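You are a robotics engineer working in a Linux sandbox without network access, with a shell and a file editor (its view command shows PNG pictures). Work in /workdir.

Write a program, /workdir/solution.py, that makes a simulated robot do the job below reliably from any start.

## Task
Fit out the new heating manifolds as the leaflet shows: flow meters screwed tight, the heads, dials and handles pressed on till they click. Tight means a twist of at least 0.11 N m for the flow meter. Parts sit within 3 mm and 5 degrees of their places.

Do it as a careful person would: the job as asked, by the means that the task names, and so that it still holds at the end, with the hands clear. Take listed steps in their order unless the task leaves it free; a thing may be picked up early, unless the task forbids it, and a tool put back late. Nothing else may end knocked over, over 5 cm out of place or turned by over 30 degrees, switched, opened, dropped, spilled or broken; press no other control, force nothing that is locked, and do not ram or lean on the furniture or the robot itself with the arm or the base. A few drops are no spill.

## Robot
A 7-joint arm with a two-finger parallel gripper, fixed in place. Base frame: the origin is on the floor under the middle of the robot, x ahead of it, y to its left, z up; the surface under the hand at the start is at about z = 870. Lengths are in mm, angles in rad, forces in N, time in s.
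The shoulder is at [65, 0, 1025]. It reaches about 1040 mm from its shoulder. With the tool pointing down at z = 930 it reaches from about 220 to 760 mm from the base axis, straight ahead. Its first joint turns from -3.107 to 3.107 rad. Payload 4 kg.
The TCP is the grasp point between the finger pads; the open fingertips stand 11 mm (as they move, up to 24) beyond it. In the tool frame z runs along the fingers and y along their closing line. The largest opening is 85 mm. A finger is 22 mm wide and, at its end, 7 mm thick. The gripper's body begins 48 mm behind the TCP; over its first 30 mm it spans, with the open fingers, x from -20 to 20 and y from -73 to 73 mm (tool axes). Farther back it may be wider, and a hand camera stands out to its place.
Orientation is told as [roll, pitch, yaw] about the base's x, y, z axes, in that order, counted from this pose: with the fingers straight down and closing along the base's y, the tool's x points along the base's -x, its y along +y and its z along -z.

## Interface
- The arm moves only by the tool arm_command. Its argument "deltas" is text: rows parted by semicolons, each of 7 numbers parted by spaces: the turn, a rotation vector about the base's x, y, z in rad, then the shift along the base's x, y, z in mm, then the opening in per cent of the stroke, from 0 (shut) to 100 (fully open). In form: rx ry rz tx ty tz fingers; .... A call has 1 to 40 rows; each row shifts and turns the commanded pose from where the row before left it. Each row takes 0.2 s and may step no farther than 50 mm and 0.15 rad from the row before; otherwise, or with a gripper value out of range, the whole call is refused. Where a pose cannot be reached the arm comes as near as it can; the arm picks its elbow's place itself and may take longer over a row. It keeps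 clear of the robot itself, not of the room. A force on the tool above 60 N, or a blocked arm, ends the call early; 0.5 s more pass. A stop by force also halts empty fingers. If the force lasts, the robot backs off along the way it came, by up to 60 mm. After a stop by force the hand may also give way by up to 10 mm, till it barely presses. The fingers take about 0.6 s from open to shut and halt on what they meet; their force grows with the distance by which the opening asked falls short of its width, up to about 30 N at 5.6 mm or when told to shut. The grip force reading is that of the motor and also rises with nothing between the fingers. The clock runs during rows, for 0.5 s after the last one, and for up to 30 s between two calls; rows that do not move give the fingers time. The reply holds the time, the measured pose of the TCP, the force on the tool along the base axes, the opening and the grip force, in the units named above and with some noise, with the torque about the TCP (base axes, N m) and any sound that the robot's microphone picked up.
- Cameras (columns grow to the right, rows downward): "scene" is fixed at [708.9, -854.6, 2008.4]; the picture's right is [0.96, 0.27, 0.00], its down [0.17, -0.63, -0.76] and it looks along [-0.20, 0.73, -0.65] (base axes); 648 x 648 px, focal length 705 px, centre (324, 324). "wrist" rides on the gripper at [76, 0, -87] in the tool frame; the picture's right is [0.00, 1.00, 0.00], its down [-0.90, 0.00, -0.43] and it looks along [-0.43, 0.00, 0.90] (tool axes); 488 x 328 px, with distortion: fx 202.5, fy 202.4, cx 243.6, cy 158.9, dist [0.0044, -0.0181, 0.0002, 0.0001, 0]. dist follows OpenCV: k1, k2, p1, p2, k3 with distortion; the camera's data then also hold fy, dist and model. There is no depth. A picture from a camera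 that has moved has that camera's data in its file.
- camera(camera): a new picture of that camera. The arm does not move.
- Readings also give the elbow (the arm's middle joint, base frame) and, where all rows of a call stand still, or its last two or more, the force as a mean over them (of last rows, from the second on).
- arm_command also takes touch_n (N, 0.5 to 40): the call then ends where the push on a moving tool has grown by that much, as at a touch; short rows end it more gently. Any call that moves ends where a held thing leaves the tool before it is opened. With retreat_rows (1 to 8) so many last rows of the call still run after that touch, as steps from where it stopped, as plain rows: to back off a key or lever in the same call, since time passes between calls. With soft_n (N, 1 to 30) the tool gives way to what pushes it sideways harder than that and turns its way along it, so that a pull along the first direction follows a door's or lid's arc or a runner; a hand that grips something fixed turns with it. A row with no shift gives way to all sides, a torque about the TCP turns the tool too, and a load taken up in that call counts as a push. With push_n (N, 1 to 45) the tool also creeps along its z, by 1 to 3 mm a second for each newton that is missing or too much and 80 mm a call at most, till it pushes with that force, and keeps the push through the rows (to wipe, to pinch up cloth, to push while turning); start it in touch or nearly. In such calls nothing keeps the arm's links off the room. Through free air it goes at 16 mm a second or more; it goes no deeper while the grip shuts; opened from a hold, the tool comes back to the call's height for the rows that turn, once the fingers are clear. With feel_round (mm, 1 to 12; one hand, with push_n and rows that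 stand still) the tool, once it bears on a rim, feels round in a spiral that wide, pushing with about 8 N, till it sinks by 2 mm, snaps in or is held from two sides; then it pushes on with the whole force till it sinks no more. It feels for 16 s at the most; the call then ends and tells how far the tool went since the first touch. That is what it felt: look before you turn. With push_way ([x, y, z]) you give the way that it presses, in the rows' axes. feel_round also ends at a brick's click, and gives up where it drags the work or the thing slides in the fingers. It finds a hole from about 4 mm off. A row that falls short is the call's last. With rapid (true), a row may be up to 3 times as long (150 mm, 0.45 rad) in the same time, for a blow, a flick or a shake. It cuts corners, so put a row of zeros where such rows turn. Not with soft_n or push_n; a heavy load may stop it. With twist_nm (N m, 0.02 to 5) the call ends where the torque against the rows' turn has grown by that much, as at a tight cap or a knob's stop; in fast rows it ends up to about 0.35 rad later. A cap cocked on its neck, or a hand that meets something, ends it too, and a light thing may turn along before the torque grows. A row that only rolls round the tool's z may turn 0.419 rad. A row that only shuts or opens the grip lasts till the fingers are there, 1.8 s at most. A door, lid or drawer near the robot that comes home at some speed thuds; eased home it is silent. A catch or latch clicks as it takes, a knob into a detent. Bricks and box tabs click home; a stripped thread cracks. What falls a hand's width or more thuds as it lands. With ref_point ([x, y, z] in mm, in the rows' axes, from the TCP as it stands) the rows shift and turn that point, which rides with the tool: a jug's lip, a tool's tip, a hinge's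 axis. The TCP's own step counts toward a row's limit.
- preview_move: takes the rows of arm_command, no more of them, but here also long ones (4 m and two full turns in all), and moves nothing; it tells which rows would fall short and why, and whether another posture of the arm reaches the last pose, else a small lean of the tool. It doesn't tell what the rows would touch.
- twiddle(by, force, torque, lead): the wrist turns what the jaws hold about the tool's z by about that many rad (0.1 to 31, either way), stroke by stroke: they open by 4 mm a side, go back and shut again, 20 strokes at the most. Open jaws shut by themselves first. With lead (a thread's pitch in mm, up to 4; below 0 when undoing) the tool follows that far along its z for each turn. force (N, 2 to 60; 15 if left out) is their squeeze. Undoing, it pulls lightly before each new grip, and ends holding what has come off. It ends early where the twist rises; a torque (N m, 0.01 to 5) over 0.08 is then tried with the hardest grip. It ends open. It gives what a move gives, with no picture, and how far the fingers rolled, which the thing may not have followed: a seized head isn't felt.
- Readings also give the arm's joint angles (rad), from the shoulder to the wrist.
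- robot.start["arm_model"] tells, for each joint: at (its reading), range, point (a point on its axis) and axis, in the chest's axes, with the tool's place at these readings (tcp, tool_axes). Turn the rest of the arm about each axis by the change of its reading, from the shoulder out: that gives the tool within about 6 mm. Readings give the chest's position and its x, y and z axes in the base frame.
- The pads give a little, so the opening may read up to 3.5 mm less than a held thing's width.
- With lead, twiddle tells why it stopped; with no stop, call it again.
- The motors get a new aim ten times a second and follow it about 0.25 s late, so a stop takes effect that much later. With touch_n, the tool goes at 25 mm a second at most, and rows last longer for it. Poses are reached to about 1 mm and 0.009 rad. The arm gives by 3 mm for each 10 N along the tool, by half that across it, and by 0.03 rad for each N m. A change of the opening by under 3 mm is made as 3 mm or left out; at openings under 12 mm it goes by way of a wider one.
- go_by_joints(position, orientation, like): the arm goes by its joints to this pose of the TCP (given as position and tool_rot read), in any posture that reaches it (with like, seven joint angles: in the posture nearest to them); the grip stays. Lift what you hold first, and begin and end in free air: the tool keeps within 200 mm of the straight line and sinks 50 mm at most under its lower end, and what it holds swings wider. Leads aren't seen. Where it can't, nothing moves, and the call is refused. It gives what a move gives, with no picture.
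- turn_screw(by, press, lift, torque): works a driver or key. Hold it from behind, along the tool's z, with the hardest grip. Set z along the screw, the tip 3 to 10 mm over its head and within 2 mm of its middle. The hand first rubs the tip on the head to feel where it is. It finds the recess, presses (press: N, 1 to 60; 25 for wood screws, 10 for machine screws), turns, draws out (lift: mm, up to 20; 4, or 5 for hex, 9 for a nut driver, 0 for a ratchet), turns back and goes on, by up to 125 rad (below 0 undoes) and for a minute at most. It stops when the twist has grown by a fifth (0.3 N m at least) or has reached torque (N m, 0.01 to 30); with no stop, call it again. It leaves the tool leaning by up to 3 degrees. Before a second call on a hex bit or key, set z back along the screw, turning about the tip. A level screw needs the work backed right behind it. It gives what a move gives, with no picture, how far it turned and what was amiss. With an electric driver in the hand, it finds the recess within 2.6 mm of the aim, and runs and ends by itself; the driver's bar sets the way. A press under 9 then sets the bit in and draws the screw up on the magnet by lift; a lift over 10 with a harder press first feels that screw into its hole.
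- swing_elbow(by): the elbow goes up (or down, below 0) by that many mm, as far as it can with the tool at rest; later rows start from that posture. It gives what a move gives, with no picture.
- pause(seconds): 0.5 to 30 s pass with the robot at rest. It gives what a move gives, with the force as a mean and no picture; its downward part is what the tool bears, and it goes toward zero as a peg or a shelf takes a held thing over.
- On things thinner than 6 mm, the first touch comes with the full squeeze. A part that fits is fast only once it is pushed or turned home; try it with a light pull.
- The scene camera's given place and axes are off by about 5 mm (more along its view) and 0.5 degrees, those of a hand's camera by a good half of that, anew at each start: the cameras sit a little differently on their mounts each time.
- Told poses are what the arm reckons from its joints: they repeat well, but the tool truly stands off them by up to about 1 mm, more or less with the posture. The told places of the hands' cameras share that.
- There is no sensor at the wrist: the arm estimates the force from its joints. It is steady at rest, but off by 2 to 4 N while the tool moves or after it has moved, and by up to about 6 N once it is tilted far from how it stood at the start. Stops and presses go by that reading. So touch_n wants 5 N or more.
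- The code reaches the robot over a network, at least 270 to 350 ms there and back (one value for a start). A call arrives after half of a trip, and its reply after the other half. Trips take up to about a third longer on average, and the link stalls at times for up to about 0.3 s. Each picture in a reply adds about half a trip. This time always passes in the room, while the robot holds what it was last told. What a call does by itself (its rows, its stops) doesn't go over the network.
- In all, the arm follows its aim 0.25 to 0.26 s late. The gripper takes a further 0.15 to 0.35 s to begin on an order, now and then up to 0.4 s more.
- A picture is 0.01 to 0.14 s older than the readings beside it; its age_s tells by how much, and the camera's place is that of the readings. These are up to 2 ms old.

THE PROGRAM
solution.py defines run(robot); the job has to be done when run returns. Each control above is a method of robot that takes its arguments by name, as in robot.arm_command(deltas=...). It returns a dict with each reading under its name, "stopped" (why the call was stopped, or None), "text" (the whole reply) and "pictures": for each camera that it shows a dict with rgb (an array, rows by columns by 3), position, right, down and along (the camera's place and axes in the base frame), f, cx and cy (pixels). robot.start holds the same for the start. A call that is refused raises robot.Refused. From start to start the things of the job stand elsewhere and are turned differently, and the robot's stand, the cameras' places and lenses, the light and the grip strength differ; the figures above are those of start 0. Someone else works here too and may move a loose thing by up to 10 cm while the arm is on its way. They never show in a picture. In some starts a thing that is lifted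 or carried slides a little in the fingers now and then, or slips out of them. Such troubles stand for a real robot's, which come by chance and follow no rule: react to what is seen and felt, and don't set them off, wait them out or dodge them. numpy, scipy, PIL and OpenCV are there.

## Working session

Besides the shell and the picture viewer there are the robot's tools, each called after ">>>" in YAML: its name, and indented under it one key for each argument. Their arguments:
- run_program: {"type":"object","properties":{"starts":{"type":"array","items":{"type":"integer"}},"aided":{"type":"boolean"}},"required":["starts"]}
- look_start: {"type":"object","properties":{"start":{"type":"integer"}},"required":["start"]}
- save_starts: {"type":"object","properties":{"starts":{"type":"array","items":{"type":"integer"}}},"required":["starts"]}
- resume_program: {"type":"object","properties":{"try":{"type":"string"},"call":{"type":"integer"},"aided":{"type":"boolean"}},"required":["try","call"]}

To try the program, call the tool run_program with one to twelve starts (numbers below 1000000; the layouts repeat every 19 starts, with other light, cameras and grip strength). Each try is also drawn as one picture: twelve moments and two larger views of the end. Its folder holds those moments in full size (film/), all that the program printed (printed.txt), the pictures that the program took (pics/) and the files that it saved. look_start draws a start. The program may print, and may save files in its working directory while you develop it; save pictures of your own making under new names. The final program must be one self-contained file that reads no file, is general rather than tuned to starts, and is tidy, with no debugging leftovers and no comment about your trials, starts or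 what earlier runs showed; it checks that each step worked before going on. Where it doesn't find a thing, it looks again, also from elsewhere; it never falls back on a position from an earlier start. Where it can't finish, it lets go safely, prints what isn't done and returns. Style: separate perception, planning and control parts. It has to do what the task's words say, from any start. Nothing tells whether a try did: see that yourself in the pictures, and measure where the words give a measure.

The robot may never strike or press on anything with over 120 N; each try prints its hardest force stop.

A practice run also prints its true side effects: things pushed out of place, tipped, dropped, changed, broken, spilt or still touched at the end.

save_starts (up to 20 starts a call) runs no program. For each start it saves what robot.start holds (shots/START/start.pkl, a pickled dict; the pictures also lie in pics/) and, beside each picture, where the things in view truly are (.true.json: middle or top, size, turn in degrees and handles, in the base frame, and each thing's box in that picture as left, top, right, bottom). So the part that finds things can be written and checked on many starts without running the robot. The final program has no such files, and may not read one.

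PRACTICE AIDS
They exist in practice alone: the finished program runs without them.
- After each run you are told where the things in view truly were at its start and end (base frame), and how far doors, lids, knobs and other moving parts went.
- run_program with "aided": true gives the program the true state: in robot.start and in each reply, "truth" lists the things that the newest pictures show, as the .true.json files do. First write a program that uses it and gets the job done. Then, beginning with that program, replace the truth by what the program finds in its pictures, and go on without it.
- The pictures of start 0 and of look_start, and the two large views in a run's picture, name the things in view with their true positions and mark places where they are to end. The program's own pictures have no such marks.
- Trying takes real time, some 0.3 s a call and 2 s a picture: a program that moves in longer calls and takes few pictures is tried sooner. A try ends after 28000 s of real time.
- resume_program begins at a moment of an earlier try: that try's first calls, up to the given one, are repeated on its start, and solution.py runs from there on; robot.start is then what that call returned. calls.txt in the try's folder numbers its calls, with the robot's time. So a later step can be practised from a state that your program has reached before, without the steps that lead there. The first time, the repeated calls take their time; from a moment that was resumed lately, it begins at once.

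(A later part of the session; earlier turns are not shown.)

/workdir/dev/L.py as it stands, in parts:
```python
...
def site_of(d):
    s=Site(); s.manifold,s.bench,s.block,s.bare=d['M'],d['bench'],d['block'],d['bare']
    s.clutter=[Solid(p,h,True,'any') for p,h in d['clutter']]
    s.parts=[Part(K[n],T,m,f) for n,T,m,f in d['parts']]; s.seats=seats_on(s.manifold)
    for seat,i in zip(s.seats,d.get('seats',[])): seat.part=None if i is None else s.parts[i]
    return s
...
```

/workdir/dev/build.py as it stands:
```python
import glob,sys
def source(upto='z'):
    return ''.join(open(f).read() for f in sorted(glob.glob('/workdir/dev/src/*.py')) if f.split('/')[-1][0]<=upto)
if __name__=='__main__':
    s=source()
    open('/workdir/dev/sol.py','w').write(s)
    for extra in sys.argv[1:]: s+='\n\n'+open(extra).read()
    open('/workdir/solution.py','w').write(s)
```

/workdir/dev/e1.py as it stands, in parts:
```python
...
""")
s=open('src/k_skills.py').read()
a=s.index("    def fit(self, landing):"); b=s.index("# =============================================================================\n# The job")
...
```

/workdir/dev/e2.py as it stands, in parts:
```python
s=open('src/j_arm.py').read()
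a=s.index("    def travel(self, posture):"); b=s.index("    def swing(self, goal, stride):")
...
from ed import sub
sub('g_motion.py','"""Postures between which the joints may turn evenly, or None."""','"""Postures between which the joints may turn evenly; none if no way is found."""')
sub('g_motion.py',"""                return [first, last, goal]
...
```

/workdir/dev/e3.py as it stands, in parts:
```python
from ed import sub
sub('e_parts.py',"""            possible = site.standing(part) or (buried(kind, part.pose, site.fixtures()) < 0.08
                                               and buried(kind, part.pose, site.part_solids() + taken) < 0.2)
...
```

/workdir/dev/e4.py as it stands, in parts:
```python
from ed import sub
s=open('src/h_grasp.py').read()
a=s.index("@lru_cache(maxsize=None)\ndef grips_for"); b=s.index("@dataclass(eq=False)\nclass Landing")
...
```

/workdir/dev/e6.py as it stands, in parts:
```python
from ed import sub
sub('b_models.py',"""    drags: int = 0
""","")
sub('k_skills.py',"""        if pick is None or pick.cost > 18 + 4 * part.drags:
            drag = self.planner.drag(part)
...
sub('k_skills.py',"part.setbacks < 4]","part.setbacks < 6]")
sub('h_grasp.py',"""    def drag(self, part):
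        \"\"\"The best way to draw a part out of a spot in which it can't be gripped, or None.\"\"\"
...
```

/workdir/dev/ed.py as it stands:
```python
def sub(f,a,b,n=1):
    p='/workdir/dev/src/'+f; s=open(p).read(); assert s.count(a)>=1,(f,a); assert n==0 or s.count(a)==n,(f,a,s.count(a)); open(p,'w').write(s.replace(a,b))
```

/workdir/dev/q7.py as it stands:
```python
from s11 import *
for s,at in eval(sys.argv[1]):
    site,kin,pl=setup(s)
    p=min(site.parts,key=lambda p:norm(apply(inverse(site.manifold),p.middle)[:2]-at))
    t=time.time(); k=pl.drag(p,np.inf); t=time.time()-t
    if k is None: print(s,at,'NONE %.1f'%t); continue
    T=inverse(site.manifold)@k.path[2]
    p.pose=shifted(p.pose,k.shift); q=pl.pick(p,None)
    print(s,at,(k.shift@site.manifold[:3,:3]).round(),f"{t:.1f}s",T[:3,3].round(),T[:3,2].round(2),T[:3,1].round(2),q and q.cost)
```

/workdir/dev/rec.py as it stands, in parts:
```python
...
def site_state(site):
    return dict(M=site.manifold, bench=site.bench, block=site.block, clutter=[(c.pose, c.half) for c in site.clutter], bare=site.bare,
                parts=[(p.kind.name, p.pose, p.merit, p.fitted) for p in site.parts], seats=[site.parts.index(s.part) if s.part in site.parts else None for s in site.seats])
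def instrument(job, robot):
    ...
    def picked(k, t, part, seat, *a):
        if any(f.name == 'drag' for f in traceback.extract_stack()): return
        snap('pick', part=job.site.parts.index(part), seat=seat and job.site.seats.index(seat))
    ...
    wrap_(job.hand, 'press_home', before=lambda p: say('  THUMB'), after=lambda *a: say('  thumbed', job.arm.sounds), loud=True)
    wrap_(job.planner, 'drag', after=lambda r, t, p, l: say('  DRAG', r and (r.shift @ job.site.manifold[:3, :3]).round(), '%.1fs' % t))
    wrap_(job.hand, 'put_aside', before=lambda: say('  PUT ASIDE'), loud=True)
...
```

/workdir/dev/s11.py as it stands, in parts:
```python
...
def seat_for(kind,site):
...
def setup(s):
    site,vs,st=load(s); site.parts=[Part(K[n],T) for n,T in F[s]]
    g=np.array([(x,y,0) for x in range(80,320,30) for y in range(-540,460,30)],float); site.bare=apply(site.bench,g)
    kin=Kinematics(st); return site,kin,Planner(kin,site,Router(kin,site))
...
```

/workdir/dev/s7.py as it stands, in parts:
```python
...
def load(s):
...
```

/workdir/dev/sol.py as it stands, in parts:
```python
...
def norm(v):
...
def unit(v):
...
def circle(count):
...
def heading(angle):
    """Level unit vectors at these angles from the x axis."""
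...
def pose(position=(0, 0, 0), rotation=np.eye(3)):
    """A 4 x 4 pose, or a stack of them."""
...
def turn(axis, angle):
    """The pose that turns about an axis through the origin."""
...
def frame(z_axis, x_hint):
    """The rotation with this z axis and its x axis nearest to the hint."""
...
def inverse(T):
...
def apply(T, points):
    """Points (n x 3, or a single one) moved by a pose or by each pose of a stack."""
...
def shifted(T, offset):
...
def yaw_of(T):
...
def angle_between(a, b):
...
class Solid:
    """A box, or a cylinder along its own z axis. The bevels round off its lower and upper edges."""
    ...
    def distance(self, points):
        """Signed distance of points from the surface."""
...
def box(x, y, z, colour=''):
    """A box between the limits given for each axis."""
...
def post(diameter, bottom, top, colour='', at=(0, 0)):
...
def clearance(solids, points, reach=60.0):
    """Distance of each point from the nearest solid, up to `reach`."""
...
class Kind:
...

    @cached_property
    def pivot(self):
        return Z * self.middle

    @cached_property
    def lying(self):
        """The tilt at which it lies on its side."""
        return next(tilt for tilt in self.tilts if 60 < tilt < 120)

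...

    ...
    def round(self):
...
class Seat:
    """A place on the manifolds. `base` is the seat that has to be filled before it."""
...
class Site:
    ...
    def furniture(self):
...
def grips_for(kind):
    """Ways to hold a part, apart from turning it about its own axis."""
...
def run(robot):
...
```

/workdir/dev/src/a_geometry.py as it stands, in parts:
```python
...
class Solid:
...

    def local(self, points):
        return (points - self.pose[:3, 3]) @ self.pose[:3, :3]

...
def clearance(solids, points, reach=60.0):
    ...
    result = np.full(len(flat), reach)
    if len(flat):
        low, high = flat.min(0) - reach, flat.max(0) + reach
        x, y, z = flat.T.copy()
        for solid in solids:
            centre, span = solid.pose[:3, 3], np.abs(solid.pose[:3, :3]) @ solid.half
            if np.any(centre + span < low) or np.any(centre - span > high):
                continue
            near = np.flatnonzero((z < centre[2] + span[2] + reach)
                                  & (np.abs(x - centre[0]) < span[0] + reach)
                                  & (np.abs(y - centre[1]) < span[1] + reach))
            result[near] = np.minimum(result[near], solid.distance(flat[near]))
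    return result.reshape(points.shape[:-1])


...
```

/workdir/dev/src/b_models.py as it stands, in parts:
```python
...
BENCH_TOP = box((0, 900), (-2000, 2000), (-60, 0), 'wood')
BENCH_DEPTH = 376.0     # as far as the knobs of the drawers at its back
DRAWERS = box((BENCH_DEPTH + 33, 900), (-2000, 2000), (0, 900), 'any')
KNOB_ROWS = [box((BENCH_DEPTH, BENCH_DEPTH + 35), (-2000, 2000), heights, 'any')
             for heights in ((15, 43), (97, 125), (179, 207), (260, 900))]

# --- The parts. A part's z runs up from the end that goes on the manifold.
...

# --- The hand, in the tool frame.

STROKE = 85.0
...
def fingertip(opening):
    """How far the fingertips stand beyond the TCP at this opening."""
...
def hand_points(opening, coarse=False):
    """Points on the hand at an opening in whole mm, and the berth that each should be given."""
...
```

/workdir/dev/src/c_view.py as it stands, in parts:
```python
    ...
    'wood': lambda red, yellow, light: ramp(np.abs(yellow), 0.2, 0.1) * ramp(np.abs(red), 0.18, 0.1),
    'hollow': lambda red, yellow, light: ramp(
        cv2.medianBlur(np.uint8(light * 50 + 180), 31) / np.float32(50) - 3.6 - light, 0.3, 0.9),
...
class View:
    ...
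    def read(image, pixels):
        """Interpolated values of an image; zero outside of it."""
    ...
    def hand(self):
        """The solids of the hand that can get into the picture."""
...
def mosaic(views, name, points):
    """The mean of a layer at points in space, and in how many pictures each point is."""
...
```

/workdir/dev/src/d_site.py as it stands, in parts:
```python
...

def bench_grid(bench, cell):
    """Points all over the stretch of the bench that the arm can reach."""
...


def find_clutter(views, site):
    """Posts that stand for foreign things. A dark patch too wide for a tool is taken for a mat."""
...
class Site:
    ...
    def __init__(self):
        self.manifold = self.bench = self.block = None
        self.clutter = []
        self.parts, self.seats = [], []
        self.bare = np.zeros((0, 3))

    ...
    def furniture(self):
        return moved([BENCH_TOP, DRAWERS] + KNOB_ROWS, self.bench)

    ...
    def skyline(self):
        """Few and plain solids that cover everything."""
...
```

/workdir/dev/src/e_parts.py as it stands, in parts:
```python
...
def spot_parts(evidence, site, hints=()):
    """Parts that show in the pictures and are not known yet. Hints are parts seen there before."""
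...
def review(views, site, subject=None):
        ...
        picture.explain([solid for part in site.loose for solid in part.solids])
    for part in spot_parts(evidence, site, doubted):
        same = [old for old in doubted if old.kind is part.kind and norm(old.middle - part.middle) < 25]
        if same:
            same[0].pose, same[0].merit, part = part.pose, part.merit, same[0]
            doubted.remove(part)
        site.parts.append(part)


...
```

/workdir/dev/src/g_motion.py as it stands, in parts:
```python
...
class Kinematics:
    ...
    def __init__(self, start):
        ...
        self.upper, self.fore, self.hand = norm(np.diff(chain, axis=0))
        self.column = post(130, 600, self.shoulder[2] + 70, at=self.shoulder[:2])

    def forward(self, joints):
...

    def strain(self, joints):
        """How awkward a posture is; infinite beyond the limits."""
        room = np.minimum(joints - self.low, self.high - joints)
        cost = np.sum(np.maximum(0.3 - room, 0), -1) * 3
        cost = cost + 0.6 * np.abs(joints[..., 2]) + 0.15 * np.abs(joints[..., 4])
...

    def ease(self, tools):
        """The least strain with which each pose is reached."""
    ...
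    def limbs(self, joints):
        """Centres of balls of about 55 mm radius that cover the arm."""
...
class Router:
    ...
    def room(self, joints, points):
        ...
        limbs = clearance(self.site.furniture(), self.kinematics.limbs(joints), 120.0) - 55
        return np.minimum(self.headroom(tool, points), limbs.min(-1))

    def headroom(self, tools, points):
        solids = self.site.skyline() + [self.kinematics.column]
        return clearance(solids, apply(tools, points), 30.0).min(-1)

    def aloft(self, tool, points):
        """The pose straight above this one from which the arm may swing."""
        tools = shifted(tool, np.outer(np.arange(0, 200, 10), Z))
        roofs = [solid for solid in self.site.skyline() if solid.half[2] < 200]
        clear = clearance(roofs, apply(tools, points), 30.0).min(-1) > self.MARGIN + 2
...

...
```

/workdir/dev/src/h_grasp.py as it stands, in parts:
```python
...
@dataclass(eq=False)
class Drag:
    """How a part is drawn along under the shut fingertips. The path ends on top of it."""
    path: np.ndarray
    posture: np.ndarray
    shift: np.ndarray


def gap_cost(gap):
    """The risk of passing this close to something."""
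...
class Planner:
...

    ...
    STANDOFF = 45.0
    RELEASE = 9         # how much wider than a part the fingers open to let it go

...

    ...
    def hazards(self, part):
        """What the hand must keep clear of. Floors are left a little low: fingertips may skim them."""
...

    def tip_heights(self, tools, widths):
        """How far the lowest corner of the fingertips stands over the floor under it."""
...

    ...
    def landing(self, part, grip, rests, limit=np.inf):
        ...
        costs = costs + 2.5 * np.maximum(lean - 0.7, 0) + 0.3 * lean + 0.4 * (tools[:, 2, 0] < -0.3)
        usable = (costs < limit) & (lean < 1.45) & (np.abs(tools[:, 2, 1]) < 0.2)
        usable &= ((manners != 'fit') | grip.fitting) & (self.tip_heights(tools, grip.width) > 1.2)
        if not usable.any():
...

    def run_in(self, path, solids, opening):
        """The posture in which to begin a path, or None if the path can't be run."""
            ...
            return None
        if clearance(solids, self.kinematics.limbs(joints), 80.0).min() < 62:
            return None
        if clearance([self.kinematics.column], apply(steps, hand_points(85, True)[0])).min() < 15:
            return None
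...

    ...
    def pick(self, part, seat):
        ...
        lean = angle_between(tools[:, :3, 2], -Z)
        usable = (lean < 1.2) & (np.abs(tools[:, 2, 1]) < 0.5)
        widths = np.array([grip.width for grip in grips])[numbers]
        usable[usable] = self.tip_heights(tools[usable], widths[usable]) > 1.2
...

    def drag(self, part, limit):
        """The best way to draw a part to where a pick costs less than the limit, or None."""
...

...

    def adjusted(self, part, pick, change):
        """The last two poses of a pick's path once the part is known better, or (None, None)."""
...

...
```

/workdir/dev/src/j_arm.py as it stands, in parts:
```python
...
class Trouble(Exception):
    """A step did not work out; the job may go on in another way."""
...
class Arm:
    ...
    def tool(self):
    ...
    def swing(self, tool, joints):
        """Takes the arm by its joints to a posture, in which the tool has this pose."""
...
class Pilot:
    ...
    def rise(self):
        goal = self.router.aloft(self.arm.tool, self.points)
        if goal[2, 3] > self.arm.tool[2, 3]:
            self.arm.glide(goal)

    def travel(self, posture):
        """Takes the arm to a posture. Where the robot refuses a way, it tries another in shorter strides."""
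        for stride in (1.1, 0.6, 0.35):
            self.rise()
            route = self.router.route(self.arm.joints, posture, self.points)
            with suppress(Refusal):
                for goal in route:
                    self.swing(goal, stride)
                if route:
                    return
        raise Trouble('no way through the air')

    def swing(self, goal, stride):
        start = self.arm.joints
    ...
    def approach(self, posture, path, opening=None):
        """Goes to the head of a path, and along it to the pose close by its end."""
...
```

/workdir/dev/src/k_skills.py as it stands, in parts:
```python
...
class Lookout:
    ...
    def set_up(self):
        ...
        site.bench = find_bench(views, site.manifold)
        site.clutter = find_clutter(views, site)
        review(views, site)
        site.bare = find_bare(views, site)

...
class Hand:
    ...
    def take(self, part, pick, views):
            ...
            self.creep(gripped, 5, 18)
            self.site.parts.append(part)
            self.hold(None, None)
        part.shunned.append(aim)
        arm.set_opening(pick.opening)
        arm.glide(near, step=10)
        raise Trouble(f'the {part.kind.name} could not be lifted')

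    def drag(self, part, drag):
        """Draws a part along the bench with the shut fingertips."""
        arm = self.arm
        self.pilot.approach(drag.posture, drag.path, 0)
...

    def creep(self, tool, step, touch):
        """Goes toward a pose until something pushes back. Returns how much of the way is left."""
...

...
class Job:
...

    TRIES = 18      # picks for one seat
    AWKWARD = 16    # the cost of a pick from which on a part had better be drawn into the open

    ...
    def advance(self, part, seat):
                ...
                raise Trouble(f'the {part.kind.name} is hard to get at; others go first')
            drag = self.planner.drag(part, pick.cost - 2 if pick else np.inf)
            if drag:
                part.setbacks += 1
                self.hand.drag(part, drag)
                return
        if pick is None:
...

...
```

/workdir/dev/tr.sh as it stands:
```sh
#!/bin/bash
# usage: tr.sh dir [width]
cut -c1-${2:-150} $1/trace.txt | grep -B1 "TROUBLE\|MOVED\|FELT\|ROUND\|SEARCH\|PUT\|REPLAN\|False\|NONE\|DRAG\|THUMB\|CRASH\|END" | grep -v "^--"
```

View /workdir/dev/a.png

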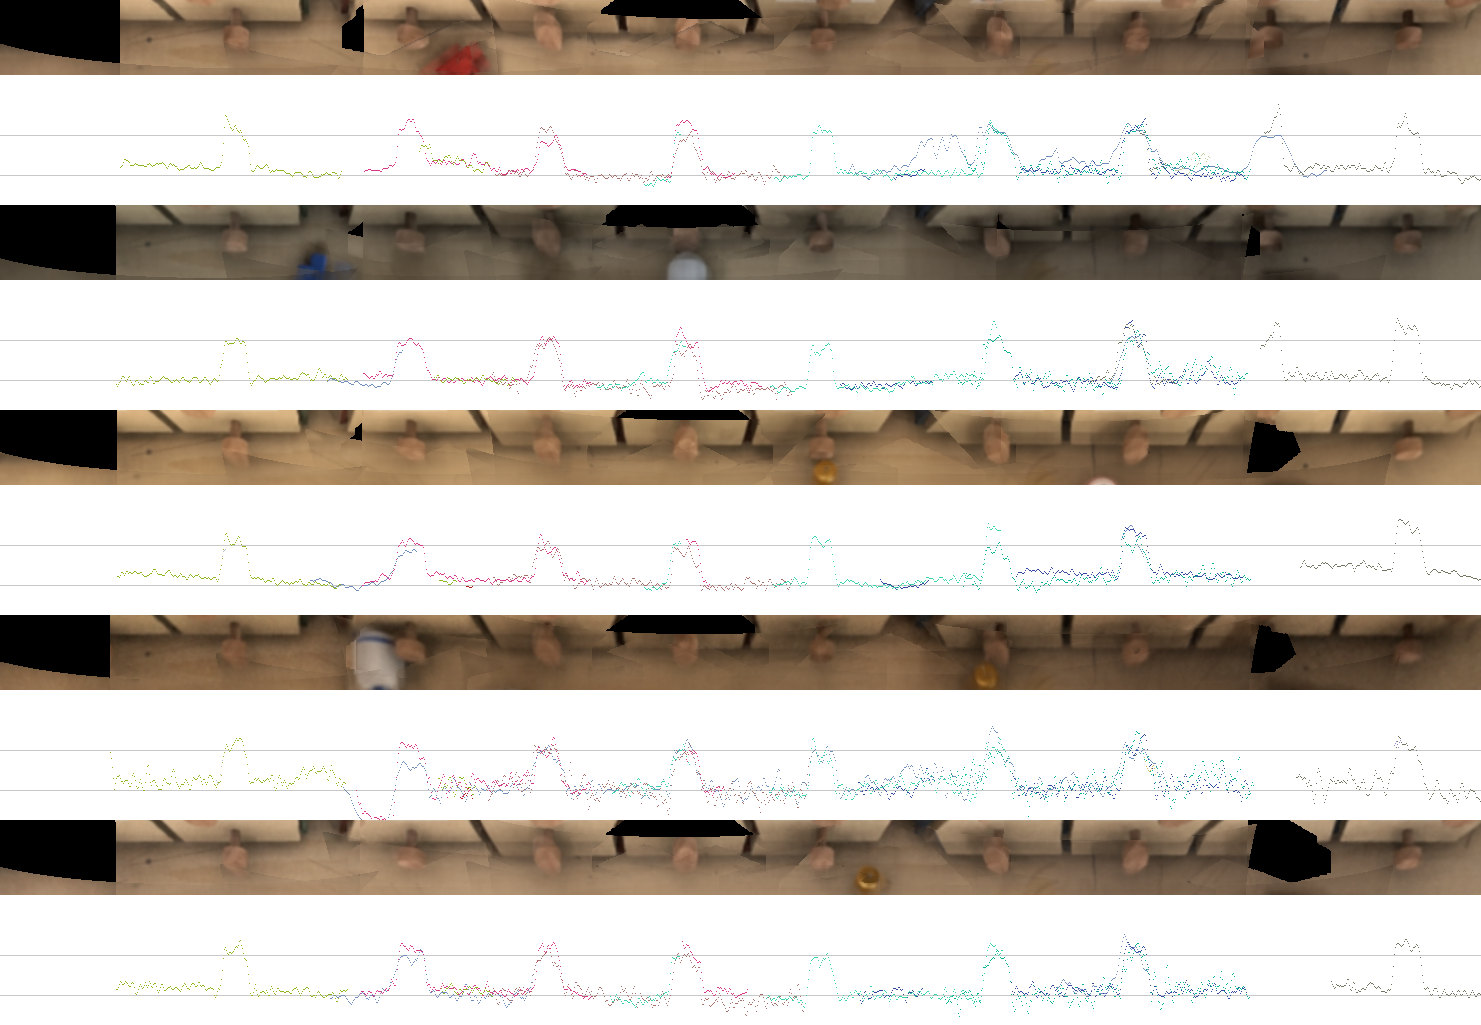

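```bash
cd /workdir/dev; export OMP_NUM_THREADS=1
cat > e7.py <<'E'
from ed import sub
sub('b_models.py','''KNOB_ROWS = [box((BENCH_DEPTH, BENCH_DEPTH + 35), (-2000, 2000), heights, 'any')
             for heights in ((15, 43), (97, 125), (179, 207), (260, 900))]
''','''

def knobs(span, rows=((15, 43), (97, 260))):
    """What the drawers' knobs may take up along this span of the bench."""
    return [box((BENCH_DEPTH, BENCH_DEPTH + 35), span, heights, 'any') for heights in rows]

''')
sub('b_models.py','''# --- The hand, in the tool frame.
''','''# --- The mast on the robot's stand, in the base frame.

MAST = post(90, 740, 1600, at=(-65, 170))
MAST_HEAD = np.array([-30.0, 185, 1500])

# --- The hand, in the tool frame.
''')
sub('c_view.py','''    'hollow': lambda''','''    'rosy': lambda red, yellow, light: np.clip(red - 0.3 * yellow, -0.01, 0.15) * (red < 0.35),
    'hollow': lambda''')
sub('d_site.py','''def bench_grid(''','''def find_knobs(views, bench):
    """Solids for the knobs, which are rosier than the bench, and for the stretches not seen."""
    cell = 2.0
    x, y = np.meshgrid(BENCH_DEPTH + np.array([3, 6, 9]), np.arange(-800, 801, cell))
    rosy, count = mosaic(views, 'rosy', apply(bench, np.dstack([x, y, 0 * x + 29])))
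    rosy = ndimage.gaussian_filter1d(rosy.mean(1), 3 / cell)
    taken = (rosy - ndimage.median_filter(rosy, int(120 / cell)) > 0.025) | (count.min(1) < 0.9)
    labels = ndimage.label(ndimage.maximum_filter1d(taken, int(10 / cell)))[0]
    return [solid for span, in ndimage.find_objects(labels) for solid in knobs(y[span, 0][[0, -1]])]


def bench_grid(''')
sub('d_site.py','''        self.clutter = []
''','''        self.knobs, self.clutter = knobs((-2000, 2000)), []
''')
sub('d_site.py','''[BENCH_TOP, DRAWERS] + KNOB_ROWS, self.bench)''','''[BENCH_TOP, DRAWERS] + self.knobs + knobs((-2000, 2000), [(260, 900)]), self.bench)''')
sub('k_skills.py','''        site.clutter = find_clutter(views, site)
''','''        site.knobs, site.clutter = find_knobs(views, site.bench), find_clutter(views, site)
''')
sub('g_motion.py','''        self.column = post(130, 600, self.shoulder[2] + 70, at=self.shoulder[:2])
''','''        self.body = [post(130, 600, self.shoulder[2] + 70, at=self.shoulder[:2]), MAST]
        self.barred = [(MAST_HEAD, 170.0)]      # balls that the elbow has to keep out of
''')
sub('g_motion.py','''    def strain(self, joints):
        """How awkward a posture is; infinite beyond the limits."""
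        room = np.minimum(joints - self.low, self.high - joints)
''','''    def upper_arm(self, joints):
        lean = joints[..., 1:2]
        return self.upper * (heading(joints[..., 0]) * np.sin(lean) + Z * np.cos(lean))

    def bar(self, joints):
        """Keeps the elbow away, from now on, from where it is in this posture."""
        self.barred.append((self.shoulder + self.upper_arm(joints), 25.0))

    def elbow_room(self, joints):
        """Clearance of the upper arm from the mast, and of the elbow from where it is barred."""
        arm = self.upper_arm(joints)
        return np.min([norm(self.shoulder + arm - centre) - radius for centre, radius in self.barred]
                      + [MAST.distance(self.shoulder + share * arm) - 55 for share in (0.6, 0.8, 1)], 0)

    def strain(self, joints):
        """How awkward a posture is; infinite beyond the limits."""
        room = np.minimum(joints - self.low, self.high - joints)
        room = np.concatenate([room, self.elbow_room(joints)[..., None] / 100], -1)
''')
sub('g_motion.py','''        return np.minimum(self.headroom(tool, points), limbs.min(-1))
''','''        return np.min([self.headroom(tool, points), limbs.min(-1),
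                       self.kinematics.elbow_room(joints) + self.MARGIN], 0)
''')
sub('g_motion.py','''self.site.skyline() + [self.kinematics.column]''','''self.site.skyline() + self.kinematics.body''')
sub('g_motion.py','''        """The pose straight above this one from which the arm may swing."""
        tools = shifted(tool, np.outer(np.arange(0, 200, 10), Z))
''','''        """The pose above this one, and out from between the knobs, from which the arm may swing."""
        bench = self.site.bench
        deep = max(apply(inverse(bench) @ tool, points)[:, 0].max() + 6 - BENCH_DEPTH, 0)
        tools = shifted(tool, np.outer(np.arange(0, 200, 10), Z) - deep * bench[:3, 0])
''')
sub('h_grasp.py','''clearance([self.kinematics.column], apply''','''clearance(self.kinematics.body, apply''')
sub('j_arm.py','''        if goal[2, 3] > self.arm.tool[2, 3]:
''','''        if norm((goal - self.arm.tool)[:3, 3]) > 1:
''')
sub('j_arm.py','''        """Takes the arm to a posture. Where the robot refuses a way, it tries another in shorter strides."""
        for stride in (1.1, 0.6, 0.35):
            self.rise()
            route = self.router.route(self.arm.joints, posture, self.points)
            with suppress(Refusal):
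                for goal in route:
                    self.swing(goal, stride)
                if route:
                    return
        raise Trouble('no way through the air')
''','''        """Takes the arm to a posture. Where the robot refuses a way, it tries another in shorter strides."""
        for stride in (1.1, 0.6, 0.35):
            self.rise()
            route = self.router.route(self.arm.joints, posture, self.points)
            with suppress(Refusal):
                for goal in route:
                    self.swing(goal, stride)
                if route:
                    return
        self.kinematics.bar(posture)
        raise Trouble('no way through the air')
''')
sub('e_parts.py','''        same = [old for old in doubted if old.kind is part.kind and norm(old.middle - part.middle) < 25]
        if same:
            same[0].pose, same[0].merit, part = part.pose, part.merit, same[0]
            doubted.remove(part)
        site.parts.append(part)
''','''        site.parts.append(part)
    for old in sorted(doubted, key=lambda old: old is not subject):
        alike = [part for part in found if part.kind is old.kind and norm(part.middle - old.middle) < 110]
        if alike:
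            new = min(alike, key=lambda part: norm(part.middle - old.middle))
            found.remove(new)
            old.pose, old.merit = new.pose, new.merit
            site.parts.append(old)
    site.parts += found
''')
sub('e_parts.py','''    for part in spot_parts(evidence, site, doubted):
        site.parts.append(part)
''','''    found = spot_parts(evidence, site, doubted)
''')
sub('h_grasp.py','''class Drag:
    """How a part is drawn along under the shut fingertips. The path ends on top of it."""
    path: np.ndarray
    posture: np.ndarray
    shift: np.ndarray
''','''class Shove:
    """How a part is pushed along with the shut fingertips. The path ends behind it."""
    path: np.ndarray
    posture: np.ndarray
    shift: np.ndarray
    cost: float
''')
s=open('src/h_grasp.py').read()
a=s.index('    def drag(self'); b=s.index('    def adjusted(')
s=s[:a]+'''    def shove(self, part, limit):
        """The best way to push a part to where a pick costs less than the limit, or None."""
        site, solids, start = self.site, self.hazards(part), part.pose
        moves = heading(yaw_of(site.manifold) + circle(24))[:, None] * np.arange(20, 81, 10)[:, None]
        ends = part.middle + moves
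        rubs = np.maximum.accumulate(self.rubs(part, moves, solids), 1)
        now, then = (apply(inverse(site.bench), points)[..., 0] for points in (part.middle, ends))
        safe = (rubs < 5) & (then > min(now - 3, 100)) & (site.floor(ends) == site.floor(part.middle))
        costs = rubs + norm(moves) / 25 - clearance(solids[1:], ends + Z * 15, 70.0) / 8
        shoves, tried = [], []
        for shift in moves[safe][np.argsort(costs[safe])]:
            if len(shoves) < 5 and len(tried) < 20 and all(norm(shift - other) > 19 for other in tried):
                tried.append(shift)
                shoves += filter(None, [self.fingertips_behind(part, shift, solids)])
        best = None
        for shove in shoves:
            part.pose = shifted(start, shove.shift)
            pick = self.pick(part, None)
            part.pose = start
            cost = (pick.cost if pick else 40) + norm(shove.shift) / 25 + shove.cost / 3
            if cost < limit:
                best, limit = shove, cost
        return best

    def fingertips_behind(self, part, shift, solids):
        """How the shut fingertips can be set behind a part and moved by this shift, or None."""
        way, floor = unit(shift), self.site.floor(part.middle)
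        leans = np.vstack([-Z] + [unit(heading(yaw_of(self.site.bench) + circle(4)) * slope - Z)
                                  for slope in (0.3, 0.7)])
        tools = (pose(part.middle, frame(leans, way))[:, None] @ turn(Z, circle(4))).reshape(-1, 4, 4)
        tools = tools @ pose(-Z * fingertip(0))
        points, berths = hand_points(0)
        tips = points[(berths == 0) & (points[:, 2] > 0)][::3]
        tools = shifted(tools, Z * (floor - apply(tools, tips)[..., 2].min(1))[:, None])
        heights = np.arange(2.5, apply(part.pose, part.kind.hull)[:, 2].max() - floor - 4, 4)
        tools = shifted(tools[np.isfinite(self.kinematics.ease(tools)), None], np.outer(heights, Z))
        tools = shifted(tools.reshape(-1, 1, 4, 4), np.outer(np.arange(0, -66, -3), way))
        gaps = clearance(part.solids, apply(tools, tips), 5.0).min(-1)
        first = np.argmax(gaps > self.RUN_UP - 1, 1)
        tools, bites = tools[np.arange(len(first)), first], -gaps.min(1)
        tools, bites = tools[bites > 2], bites[bites > 2]
        sweeps = shifted(tools[:, None], np.linspace(0 * way, shift + self.RUN_UP * way, 5))
        costs = self.kinematics.ease(tools) + 3 * angle_between(tools[:, :3, 2], -Z) + 8 / bites
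        costs += (apply(tools, tips)[..., 2].min(1) - floor) / 8
        costs += gap_cost(self.gaps(solids, sweeps, 0, True).min(1))
        for i in np.argsort(costs)[:min(np.isfinite(costs).sum(), 8)]:
            near = shifted(tools[i], -tools[i, :3, 2] * self.STANDOFF)
            path = np.array([self.router.aloft(near, hand_points(0, True)[0]), near, tools[i]])
            if self.gaps(solids, sweeps[i], 0).min() > 1.5:
                joints = self.run_in(path, solids + part.solids, 0)
                if joints is not None:
                    return Shove(path, joints, shift, costs[i])
        return None

'''+s[b:]
s=s.replace('''    RELEASE = 9 ''','''    RUN_UP = 4.0        # how far behind a part the fingertips come down to push it
    RELEASE = 9 ''')
open('src/h_grasp.py','w').write(s)
s=open('src/k_skills.py').read()
a=s.index('    def drag(self'); b=s.index('    def creep(')
s=s[:a]+'''    def shove(self, part, shove):
        """Pushes a part along with the shut fingertips."""
        arm, way = self.arm, unit(shove.shift)
        self.pilot.approach(shove.posture, shove.path, 0)
        if self.creep(shove.path[2], 4, self.TOUCH) < 3:
            left = self.creep(shifted(arm.tool, shove.shift + self.planner.RUN_UP * way), 4, 10)
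            part.pose = shifted(part.pose, way * max(norm(shove.shift) - left, 0))
            arm.shift(-3 * way)
        arm.shift((shove.path[1] - shove.path[2])[:3, 3], step=10)

'''+s[b:]
s=s.replace('''            drag = self.planner.drag(part, pick.cost - 2 if pick else np.inf)
            if drag:
                part.setbacks += 1
                self.hand.drag(part, drag)
''','''            shove = self.planner.shove(part, pick.cost - 2 if pick else np.inf)
            if shove:
                part.setbacks += 1
                self.hand.shove(part, shove)
''').replace('had better be drawn into the open','had better be pushed into the open')
open('src/k_skills.py','w').write(s)
E
python e7.py && sed -i "s/f.name == 'drag'/f.name == 'shove'/; s/wrap_(job.planner, 'drag'/wrap_(job.planner, 'shove'/; s/'  DRAG'/'  SHOVE'/; s/bare=site.bare,/bare=site.bare, knobs=[(c.pose, c.half) for c in site.knobs],/" rec.py && sed -i 's/DRAG/SHOVE/' tr.sh && python - <<'E'
s=open('/workdir/dev/L.py').read()
s=s.replace("    s.parts=[Part","    if 'knobs' in d: s.knobs=[Solid(p,h,False,'any') for p,h in d['knobs']]\n    s.parts=[Part")
open('/workdir/dev/L.py','w').write(s)
E
python build.py rec.py; sed -n 1,30p s7.py | cut -c1-200; cat > k2.py <<'E'
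from s11 import *
out={}
for s in range(19):
    site,vs,st=load(s); ks=find_knobs(vs,site.bench); out[s]=[(k.pose,k.half) for k in ks]
    print(s,' '.join('%d:%d'%(k.pose[1,3],2*k.half[1]) for k in ks[::2]))
pickle.dump(out,open('knobs.pkl','wb'))
E
python k2.py
```

```text
from data import *
import time
S=pickle.load(open('/workdir/dev/sites.pkl','rb'))
def load(s):
    sc,vs,st=survey(s); M,B,c=S[s]
    for v in vs: v.correct(c)
    site=Site(); site.place(M); site.block=B
    return site,vs,st
def short(k): return {'valve insert':'insert','valve head':'head','flow meter':'meter'}.get(k,k.split()[-1]).replace('thermometer','dial')
def centre(p):
    z=p.kind.hull[:,2]; return apply(p.pose,Z*(z.min()+z.max())/2)
def compare(s,parts):
    T=[t for t in truth(s) if 'size' in t and short(t['name']) in ('insert','head','meter','dial','handle')]
    used=set(); msg=[]; E=[]
    for t in T:
        c=[(norm(centre(p)-t['centre']),i) for i,p in enumerate(parts) if short(p.kind.name)==short(t['name'])]
        d,i=min(c) if c else (999,0)
        if d>25: msg.append(f"MISS {short(t['name'])}{apply(inverse(S[s][0]),t['centre']).round()}"); continue
        used.add(i); p=parts[i]; dt=np.degrees(p.tilt)-t['tilt']; E.append((d,p.merit))
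        if d>4.5 or p.merit<.45 or abs(dt)>10: msg.append(f"{short(t['name'])}{apply(inverse(S[s][0]),t['centre']).round()} d{d:.0f} tilt{np.degrees(p.tilt):.0f}/{t['tilt']} {p.merit:.2f}")
    for i,p in enumerate(parts):
        if i not in used: msg.append(f"GHOST {p.kind.name}{apply(inverse(S[s][0]),p.middle).round()} {p.merit:.2f}")
    E=np.array(E)
    return f'med {np.median(E[:,0]):.1f} minmerit {E[:,1].min():.2f} '+'; '.join(msg)
if __name__=='__main__':
  out={}
  for s in eval(sys.argv[1]):
    site,vs,st=load(s); t=time.time()
    ev=[Evidence(v,site.scenery()) for v in vs]; t1=time.time()
    site.parts=spot_parts(ev,site); out[s]=[(p.kind.name,p.pose) for p in site.parts]
0 -737:126 -643:38 -505:34 -329:34 -194:36 -55:34 80:32 256:36 393:38 529:34 666:36 770:60
1 -765:18 -640:36 -504:32 -328:36 -192:36 -55:34 81:34 258:36 394:40 529:34 665:38 784:32
2 -711:178 -505:34 -328:36 -192:36 -55:34 81:34 258:36 395:38 529:34 667:38 780:40
3 -711:178 -505:34 -329:38 -194:36 -57:34 78:32 257:34 393:38 529:34 666:36 778:44
4 -712:176 -505:34 -329:38 -192:36 -56:32 81:38 257:34 394:40 530:36 666:36 784:32
5 -712:176 -506:32 -327:38 -192:36 -57:34 81:34 256:36 393:34 530:36 666:36 751:98
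6 -711:178 -505:34 -328:36 -192:36 -55:34 81:34 257:34 394:40 529:34 666:36 779:42
7 -744:112 -642:36 -505:34 -329:38 -193:38 -56:32 80:36 258:36 392:36 530:32 665:34 773:54
8 -711:178 -504:32 -328:36 -193:38 -56:32 81:34 258:36 393:38 530:36 665:34 786:28
9 -711:178 -505:34 -328:36 -192:36 -55:34 81:34 258:36 393:38 530:36 666:36 780:40
10 -711:178 -503:34 -332:44 -192:36 -56:36 80:32 257:34 394:36 529:34 666:36 779:42
11 -712:176 -505:34 -329:38 -193:38 -56:36 79:34 256:36 393:38 529:34 666:36 777:46
12 -739:122 -642:36 -504:32 -328:36 -192:36 -55:34 80:32 257:34 394:36 530:32 666:36 770:60
13 -713:174 -506:32 -329:38 -192:36 -55:34 80:32 258:36 393:38 530:36 667:34 776:48
14 -735:130 -642:40 -505:34 -329:38 -192:36 -55:34 80:32 257:34 392:36 528:32 666:36 776:48
15 -712:176 -505:34 -329:38 -192:36 -56:32 81:34 257:34 393:38 529:34 667:34 776:48
16 -712:176 -505:34 -329:38 -193:38 -56:32 81:38 257:34 393:38 528:32 666:36 778:44
17 -711:178 -505:34 -329:38 -192:36 -56:32 81:34 257:34 394:40 529:38 665:34 784:32
18 -712:176 -505:34 -329:38 -192:36 -55:34 87:46 257:34 394:40 530:36 666:36 786:28
```

```bash
cd /workdir/dev; export OMP_NUM_THREADS=1; python - <<'E'
s=open('s11.py').read()
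s=s.replace("    g=np.array(","    site.knobs=[Solid(p,h,False,'any') for p,h in pickle.load(open('/workdir/dev/knobs.pkl','rb'))[s]]\n    g=np.array(")
open('s11.py','w').write(s)
s=open('q7.py').read().replace('pl.drag','pl.shove').replace("q and q.cost)","'c%.1f'%k.cost,q and round(q.cost,1))")
open('q7.py','w').write(s)
E
(python s11.py "range(0,10)" > o1.txt &  python s11.py "range(10,19)" > o2.txt; wait); cat o1.txt o2.txt | sed 's/  */ /g' | cut -c1-420; python q7.py "[(12,(100,-295)),(12,(4,13)),(17,(-4,24)),(10,(230,-386)),(0,(0,30)),(5,(0,30)),(14,(0,30))]"
```

```text
0 head90[ 150. -449.] c9.2 w40/56 sl105 flat90 8.3s; meter99[ 1. 14.] c13.5 w67/83 sl90 flat98 2.8s; meter90[ 40. 125.] c13.9 w66/82 sl90 flat98 2.8s; handle90[ 220. -529.] c12.1 w28/44 sl90 flat90 1.0s
1 head90[ -59. -577.] c7.0 w40/56 sl60 flat0 4.7s; meter99[ 77. 122.] c11.4 w17/33 sl105 flat98 0.9s; handle90[ 71. -643.] c13.3 w28/44 sl90 flat90 0.2s; handle90[ 177. -456.] c13.1 w28/44 sl90 flat90 0.2s
2 meter98[-111. 272.] c12.3 w17/22 sl75 hole0 2.3s; handle90[ 225. -620.] c14.6 w28/44 sl90 flat90 0.2s
3 insert0[197. 54.] c2.6 w22/38 sl15 fit0 13.0s; head90[ 117. -323.] c7.1 w40/56 sl60 flat0 6.8s; meter99[ 102. -136.] c12.4 w66/82 sl90 flat98 4.0s; meter99[ 97. -43.] c11.9 w27/36 sl105 flat98 1.4s; handle90[ -73. -583.] c10.9 w54/59 sl45 flat0 1.3s
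4 head90[ 74. -471.] c6.8 w40/56 sl60 flat0 6.7s; meter98[ 96. 322.] c11.7 w66/82 sl90 flat98 1.3s; meter98[ 9. 11.] c12.2 w66/82 sl90 flat98 1.7s
5 meter98[ 1. 24.] c14.8 w68/84 sl90 flat98 1.3s; meter98[-109. -31.] c10.9 w27/43 sl105 flat98 1.3s; meter98[-109. 200.] c13.0 w66/82 sl90 flat98 2.4s; dial180[-55. 396.] c12.0 w40/56 sl135 flat90 1.7s
6 insert0[194. -34.] c2.6 w22/38 sl15 fit0 4.5s; insert0[202. 62.] c2.6 w22/38 sl15 fit0 6.1s; head90[ 23. -534.] c7.3 w40/56 sl45 flat0 4.6s; meter98[-78. 355.] c11.7 w27/43 sl105 flat98 3.6s
7 head90[ -81. -602.] c8.9 w40/56 sl90 flat90 10.8s
8 meter99[ 98. -67.] c11.0 w17/33 sl105 flat98 1.4s; dial180[-62. 393.] c11.9 w40/56 sl135 flat90 1.3s
9 meter99[ 100. -131.] c11.0 w27/43 sl90 flat98 1.8s
10 meter98[74. 63.] c12.8 w66/82 sl90 flat98 1.5s; dial180[144. 206.] c12.0 w40/56 sl135 flat90 2.4s; handle90[ 232. -386.] c12.9 w22/38 sl135 flat90 1.2s
11 insert0[-59. 427.] c2.2 w22/38 sl0 fit0 6.4s; head90[ 139. -490.] c7.6 w40/56 sl75 flat0 4.4s; meter98[-106. 235.] c19.0 w66/71 sl90 flat98 1.2s
12 insert0[ 32. 133.] c10.6 w22/27 sl0 fit0 1.6s; insert0[175. 178.] c2.6 w22/38 sl15 fit0 4.9s; meter99[171. 322.] c11.1 w27/43 sl105 flat98 1.0s; meter99[ 4. 13. 27.] NONE 0.6s; meter99[ -5. 104.] c12.9 w27/36 sl105 flat98 1.6s; meter98[-71. 108.] c11.0 w27/43 sl105 flat98 1.1s; dial180[-62. 395.] c11.8 w40/56 sl135 flat90 1.3s; handle90[ 101. -295. 7.] NONE 0.1s
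13 meter99[169. 98.] c12.1 w66/82 sl90 flat98 2.4s
14 insert0[ 11. 389.] c2.6 w22/38 sl15 fit0 13.5s; meter98[ 83. 122.] c10.9 w27/43 sl105 flat98 0.6s; meter99[104. -74.] c11.4 w27/36 sl105 flat98 1.7s; meter99[101. 228.] c11.3 w17/33 sl105 flat98 1.5s; meter98[ -8. -154.] c21.6 w66/71 sl90 flat98 1.2s
15 meter98[ 68. 351.] c12.2 w27/36 sl90 flat98 2.0s; meter99[109. 112.] c10.7 w27/43 sl105 flat98 2.2s
16 meter98[-2. 9.] c12.4 w66/82 sl90 flat98 1.9s; meter98[-107. 228.] c12.8 w66/82 sl90 flat98 2.5s
17 meter98[-4. 24. 27.] NONE 0.7s; meter99[ 56. 347.] c11.6 w66/82 sl90 flat98 1.9s; dial180[-93. 390.] c11.9 w40/56 sl135 flat90 1.7s
18 meter99[128. -36.] c11.5 w27/36 sl120 flat98 2.6s; meter99[ 97. -98.] c11.7 w66/82 sl90 flat98 2.6s; dial180[ 54. 394.] c11.7 w40/56 sl135 flat90 1.4s
12 (100, -295) [26. 15.  0.] 4.9s [  75. -317.   36.] [-0.    0.29 -0.96] [-0.88 -0.46 -0.14] c5.8 9.4
12 (4, 13) [ -5. -19.   0.] 1.8s [11. 42. 55.] [ 0.  0. -1.] [0.26 0.97 0.  ] c5.1 None
17 (-4, 24) [-0. 40.  0.] 8.3s [ -4. -21.  55.] [ 0.  0. -1.] [ 0. -1.  0.] c3.4 13.5
10 (230, -386) [-40. -69.   0.] 2.3s [ 239. -350.   27.] [ 0.57  0.   -0.82] [-0.74  0.43 -0.52] c5.1 10.5
0 (0, 30) [ 0. 20.  0.] 13.5s [  1. -28.  55.] [ 0.  0. -1.] [ 0. -1.  0.] c3.4 13.4
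5 (0, 30) [ 0. 60.  0.] 10.7s [  1. -12.  55.] [ 0.  0. -1.] [ 0. -1.  0.] c3.4 13.4
14 (0, 30) [14. 14.  0.] 4.6s [-123.   79.   26.] [ 0.  0. -1.] [ 0.71 -0.71  0.  ] c1.8 3.7
```

```bash
cd /workdir/dev; export OMP_NUM_THREADS=1; grep -n -B6 -A6 "PUT ASIDE" ../runs/017_start0/trace.txt | cut -c1-150 | head -40; cat > pf.py <<'E'
from s11 import *
import cProfile,pstats
site,kin,pl=setup(3)
p=min(site.parts,key=lambda p:norm(apply(inverse(site.manifold),p.middle)[:2]-(197,54)))
grips_for(p.kind)
cProfile.run('pl.pick(p,Seat(p.kind,seat_for(p.kind,site)))','pf.out')
pstats.Stats('pf.out').sort_stats('cumtime').print_stats(14)
E
python pf.py | tail -20 | cut -c1-120
```

```text
36-263 482s   lowered 15.9 
37-264 490s   FELT : it sank and bears again, or is h 
38-267 494s   seat 2 True TRUE[-0.2,1.1,-1.7] t0
39-273 506s plan insert[-45,361,11] t79 m0.74 TRUE[-0.9,0.6,-0.5] t79 c7.6 w22/38 sl60 lean19 -> hole0 [-75, 167] 0.7s
40-280 523s   reach TRUE[-1.0,0.5,0.2] t79 short 0.5
41-288 533s   TROUBLE in advance Trouble no way through the air at [-57, 332, 138] ['carry', 'approach']
42:288 533s   PUT ASIDE
43-288 533s   REPLAN hole [-75, 167, 11]
44-315 569s plan insert[-46,316,37] t79 m0.76 TRUE[-0.6,0.1,-1.1] t78 c4.3 w22/38 sl15 lean64 -> fit0 [42, -233] 0.9s
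45-321 577s   TROUBLE in advance Trouble no way through the air at [16, 320, 146] ['take', 'reach_for']
46-340 584s plan insert[-46,316,37] t79 m0.81 TRUE[-1.0,-0.2,-1.2] t78 c4.3 w22/38 sl15 lean64 -> fit0 [42, -233] 0.9s
47-346 596s   TROUBLE in advance Trouble no way through the air at [12, 290, 138] ['take', 'reach_for']
48-363 598s plan insert[-46,315,37] t79 m0.79 TRUE[-1.4,0.1,-1.2] t78 c4.3 w22/38 sl15 lean64 -> fit0 [42, -233] 0.9s
--
108-794 1144s   lowered 4.5 
109-796 1147s   press_on True -3.7 snap 
110-799 1151s   seat 6 True TRUE[-1.2,1.1,-1.7] t0
111-805 1162s plan meter[-66,-516,14] t98 m0.79 TRUE[-0.6,2.0,-0.5] t99 c7.7 w27/43 sl60 lean38 -> hole0 [-75, 167] 1.3s
112-815 1187s   reach TRUE[-1.6,0.7,-0.7] t99 short 1.4
113-823 1199s   TROUBLE in advance Trouble no way through the air at [-4, 50, 273] ['carry', 'approach']
114:823 1199s   PUT ASIDE
115-823 1199s   REPLAN flat [-61, -500, -1]
116-830 1217s   lowered -0.7 snap
117-839 1233s plan meter[-62,-501,23] t0 m0.90 TRUE[0.3,1.9,-0.0] t0 c0.2 w27/43 sl0 lean0 -> fit0 [-42, -58] 0.6s
118-846 1246s   reach TRUE[-0.7,-1.4,0.1] t0 short 0.6
119-853 1259s   inhand same m0.61 TRUE[-1.7,-0.6,-0.0] t0
120-855 1264s   lowered 3.6 
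121-857 1364s   screw_in True 0.2  6.737
122-859 1366s   seat 8 True TRUE[-0.5,0.9,-1.2] t0
123-863 1371s plan meter[134,165,14] t98 m0.82 TRUE[-1.3,1.2,-0.4] t99 c7.7 w27/43 sl60 lean38 -> hole0 [-75, 167] 1.0s
124-870 1389s   reach TRUE[-1.4,0.1,-0.6] t99 short 1.0
125-879 1402s   TROUBLE in advance Trouble no way through the air at [15, 208, 141] ['carry', 'approach']
126:879 1402s   PUT ASIDE
127-879 1402s   REPLAN flat [-61, -500, -1]
128-885 1421s   lowered -0.4 
129-894 1438s plan meter[-63,-502,23] t0 m0.83 TRUE[-1.0,1.6,-0.0] t0 c0.2 w27/43 sl0 lean0 -> fit0 [-42, -108] 0.6s
130-901 1452s   reach TRUE[-1.3,-1.0,0.1] t0 short 0.6
131-909 1467s   inhand same m0.72 TRUE[-0.2,-0.1,-0.6] t0
132-911 1473s   lowered 3.4 
--
   Ordered by: cumulative time
   List reduced from 258 to 14 due to restriction <14>

   ncalls  tottime  percall  cumtime  percall filename:lineno(function)
        1    0.000    0.000   14.115   14.115 {built-in method builtins.exec}
        1    0.000    0.000   14.115   14.115 <string>:1(<module>)
        1    0.025    0.025   14.115   14.115 /workdir/dev/sol.py:1849(pick)
     5787    3.880    0.001   11.266    0.002 /workdir/dev/sol.py:262(clearance)
     3442    0.052    0.000    9.385    0.003 /workdir/dev/sol.py:1714(gaps)
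      616    0.024    0.000    5.339    0.009 /workdir/dev/sol.py:1831(way_out)
   733599    5.220    0.000    5.220    0.000 {method 'reduce' of 'numpy.ufunc' objects}
      616    0.016    0.000    2.706    0.004 /workdir/dev/sol.py:1822(way_in)
      528    0.012    0.000    2.354    0.004 /workdir/dev/sol.py:1810(run_in)
    13777    0.008    0.000    2.254    0.000 {method 'min' of 'numpy.ndarray' objects}
    10401    0.006    0.000    2.238    0.000 {method 'max' of 'numpy.ndarray' objects}
      616    0.130    0.000    1.919    0.003 /workdir/dev/sol.py:1842(rubs)
```

```bash
cd /workdir/dev; export OMP_NUM_THREADS=1; cat > e8.py <<'E'
from ed import sub
sub('a_geometry.py','''    if len(flat):
        low, high = flat.min(0) - reach, flat.max(0) + reach
        x, y, z = flat.T.copy()
        for solid in solids:
            centre, span = solid.pose[:3, 3], np.abs(solid.pose[:3, :3]) @ solid.half
            if np.any(centre + span < low) or np.any(centre - span > high):
                continue
            near = np.flatnonzero((z < centre[2] + span[2] + reach)
                                  & (np.abs(x - centre[0]) < span[0] + reach)
                                  & (np.abs(y - centre[1]) < span[1] + reach))
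            result[near] = np.minimum(result[near], solid.distance(flat[near]))
''','''    if len(flat) and solids:
        x, y, z = columns = flat.T.copy()
        lows, highs = np.stack([solid.bounds for solid in solids], 1) + [[[-reach]], [[reach]]]
        for i in np.flatnonzero(np.all((lows < columns.max(1)) & (highs > columns.min(1)), 1)):
            low, high = lows[i], highs[i]
            near = np.flatnonzero((z < high[2]) & (x > low[0]) & (x < high[0]) & (y > low[1]) & (y < high[1]))
            if len(near):
                result[near] = np.minimum(result[near], solids[i].distance(flat[near]))
''')
sub('a_geometry.py','''    def local(self, points):
''','''    @cached_property
    def bounds(self):
        """The lowest and the highest corner of an upright box round the solid."""
        return self.pose[:3, 3] + np.outer((-1, 1), np.abs(self.pose[:3, :3]) @ self.half)

    def local(self, points):
''')
sub('h_grasp.py','''        usable = (lean < 1.2) & (np.abs(tools[:, 2, 1]) < 0.5)
''','''        usable = (lean < 1.2) & (np.abs(tools[:, 2, 1]) < 0.5) & self.wrist_clear(tools)
''')
sub('h_grasp.py','''        usable = (costs < limit) & (lean < 1.45) & (np.abs(tools[:, 2, 1]) < 0.2)
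''','''        usable = (costs < limit) & (lean < 1.45) & (np.abs(tools[:, 2, 1]) < 0.2) & self.wrist_clear(tools)
''')
sub('h_grasp.py','''    def tip_heights(''','''    def wrist_clear(self, tools):
        wrists = apply(tools, -Z * self.kinematics.hand)
        return clearance(self.site.furniture(), wrists, 80.0) > self.LIMB

    def tip_heights(''')
sub('h_grasp.py',''', 80.0).min() < 62:''',''', 80.0).min() < self.LIMB:''')
sub('h_grasp.py','''    RUN_UP = 4.0 ''','''    LIMB = 62.0         # how near to anything the middle line of the arm may come
    RUN_UP = 4.0 ''')
E
python e8.py; python build.py rec.py; python pf.py | tail -20 | cut -c1-120 | head -9; (python s11.py "(0,3,7)" > o1.txt &  python s11.py "(14,11,4)" > o2.txt; wait); cat o1.txt o2.txt | sed 's/  */ /g' | cut -c1-420
```

```text
   Ordered by: cumulative time
   List reduced from 260 to 14 due to restriction <14>

   ncalls  tottime  percall  cumtime  percall filename:lineno(function)
        1    0.001    0.001    1.042    1.042 {built-in method builtins.exec}
        1    0.000    0.000    1.041    1.041 <string>:1(<module>)
        1    0.006    0.006    1.041    1.041 /workdir/dev/sol.py:1856(pick)
      423    0.007    0.000    0.636    0.002 /workdir/dev/sol.py:1717(gaps)
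       66    0.009    0.000    0.598    0.009 /workdir/dev/sol.py:1790(landing)
0 meter99[ 1. 14.] c13.5 w67/83 sl90 flat98 1.6s; meter90[ 40. 125.] c13.9 w66/82 sl90 flat98 1.5s; handle90[ 220. -529.] c12.1 w28/44 sl90 flat90 0.6s
3 meter99[ 102. -136.] c12.4 w66/82 sl90 flat98 0.8s; meter99[ 97. -43.] c11.9 w27/36 sl105 flat98 0.3s; handle90[ -73. -583.] c10.9 w54/59 sl45 flat0 0.6s
7 head90[ -81. -602.] c8.9 w40/56 sl90 flat90 5.0s
14 meter98[ 83. 122.] c10.9 w27/43 sl105 flat98 1.0s; meter99[104. -74.] c11.4 w27/36 sl105 flat98 0.4s; meter99[101. 228.] c11.3 w17/33 sl105 flat98 0.7s; meter98[ -8. -154.] c21.6 w66/71 sl90 flat98 0.6s
11 meter98[-106. 235.] c19.0 w66/71 sl90 flat98 0.5s
4 meter98[ 96. 322.] c11.7 w66/82 sl90 flat98 0.6s; meter98[ 9. 11.] c12.2 w66/82 sl90 flat98 0.6s
```

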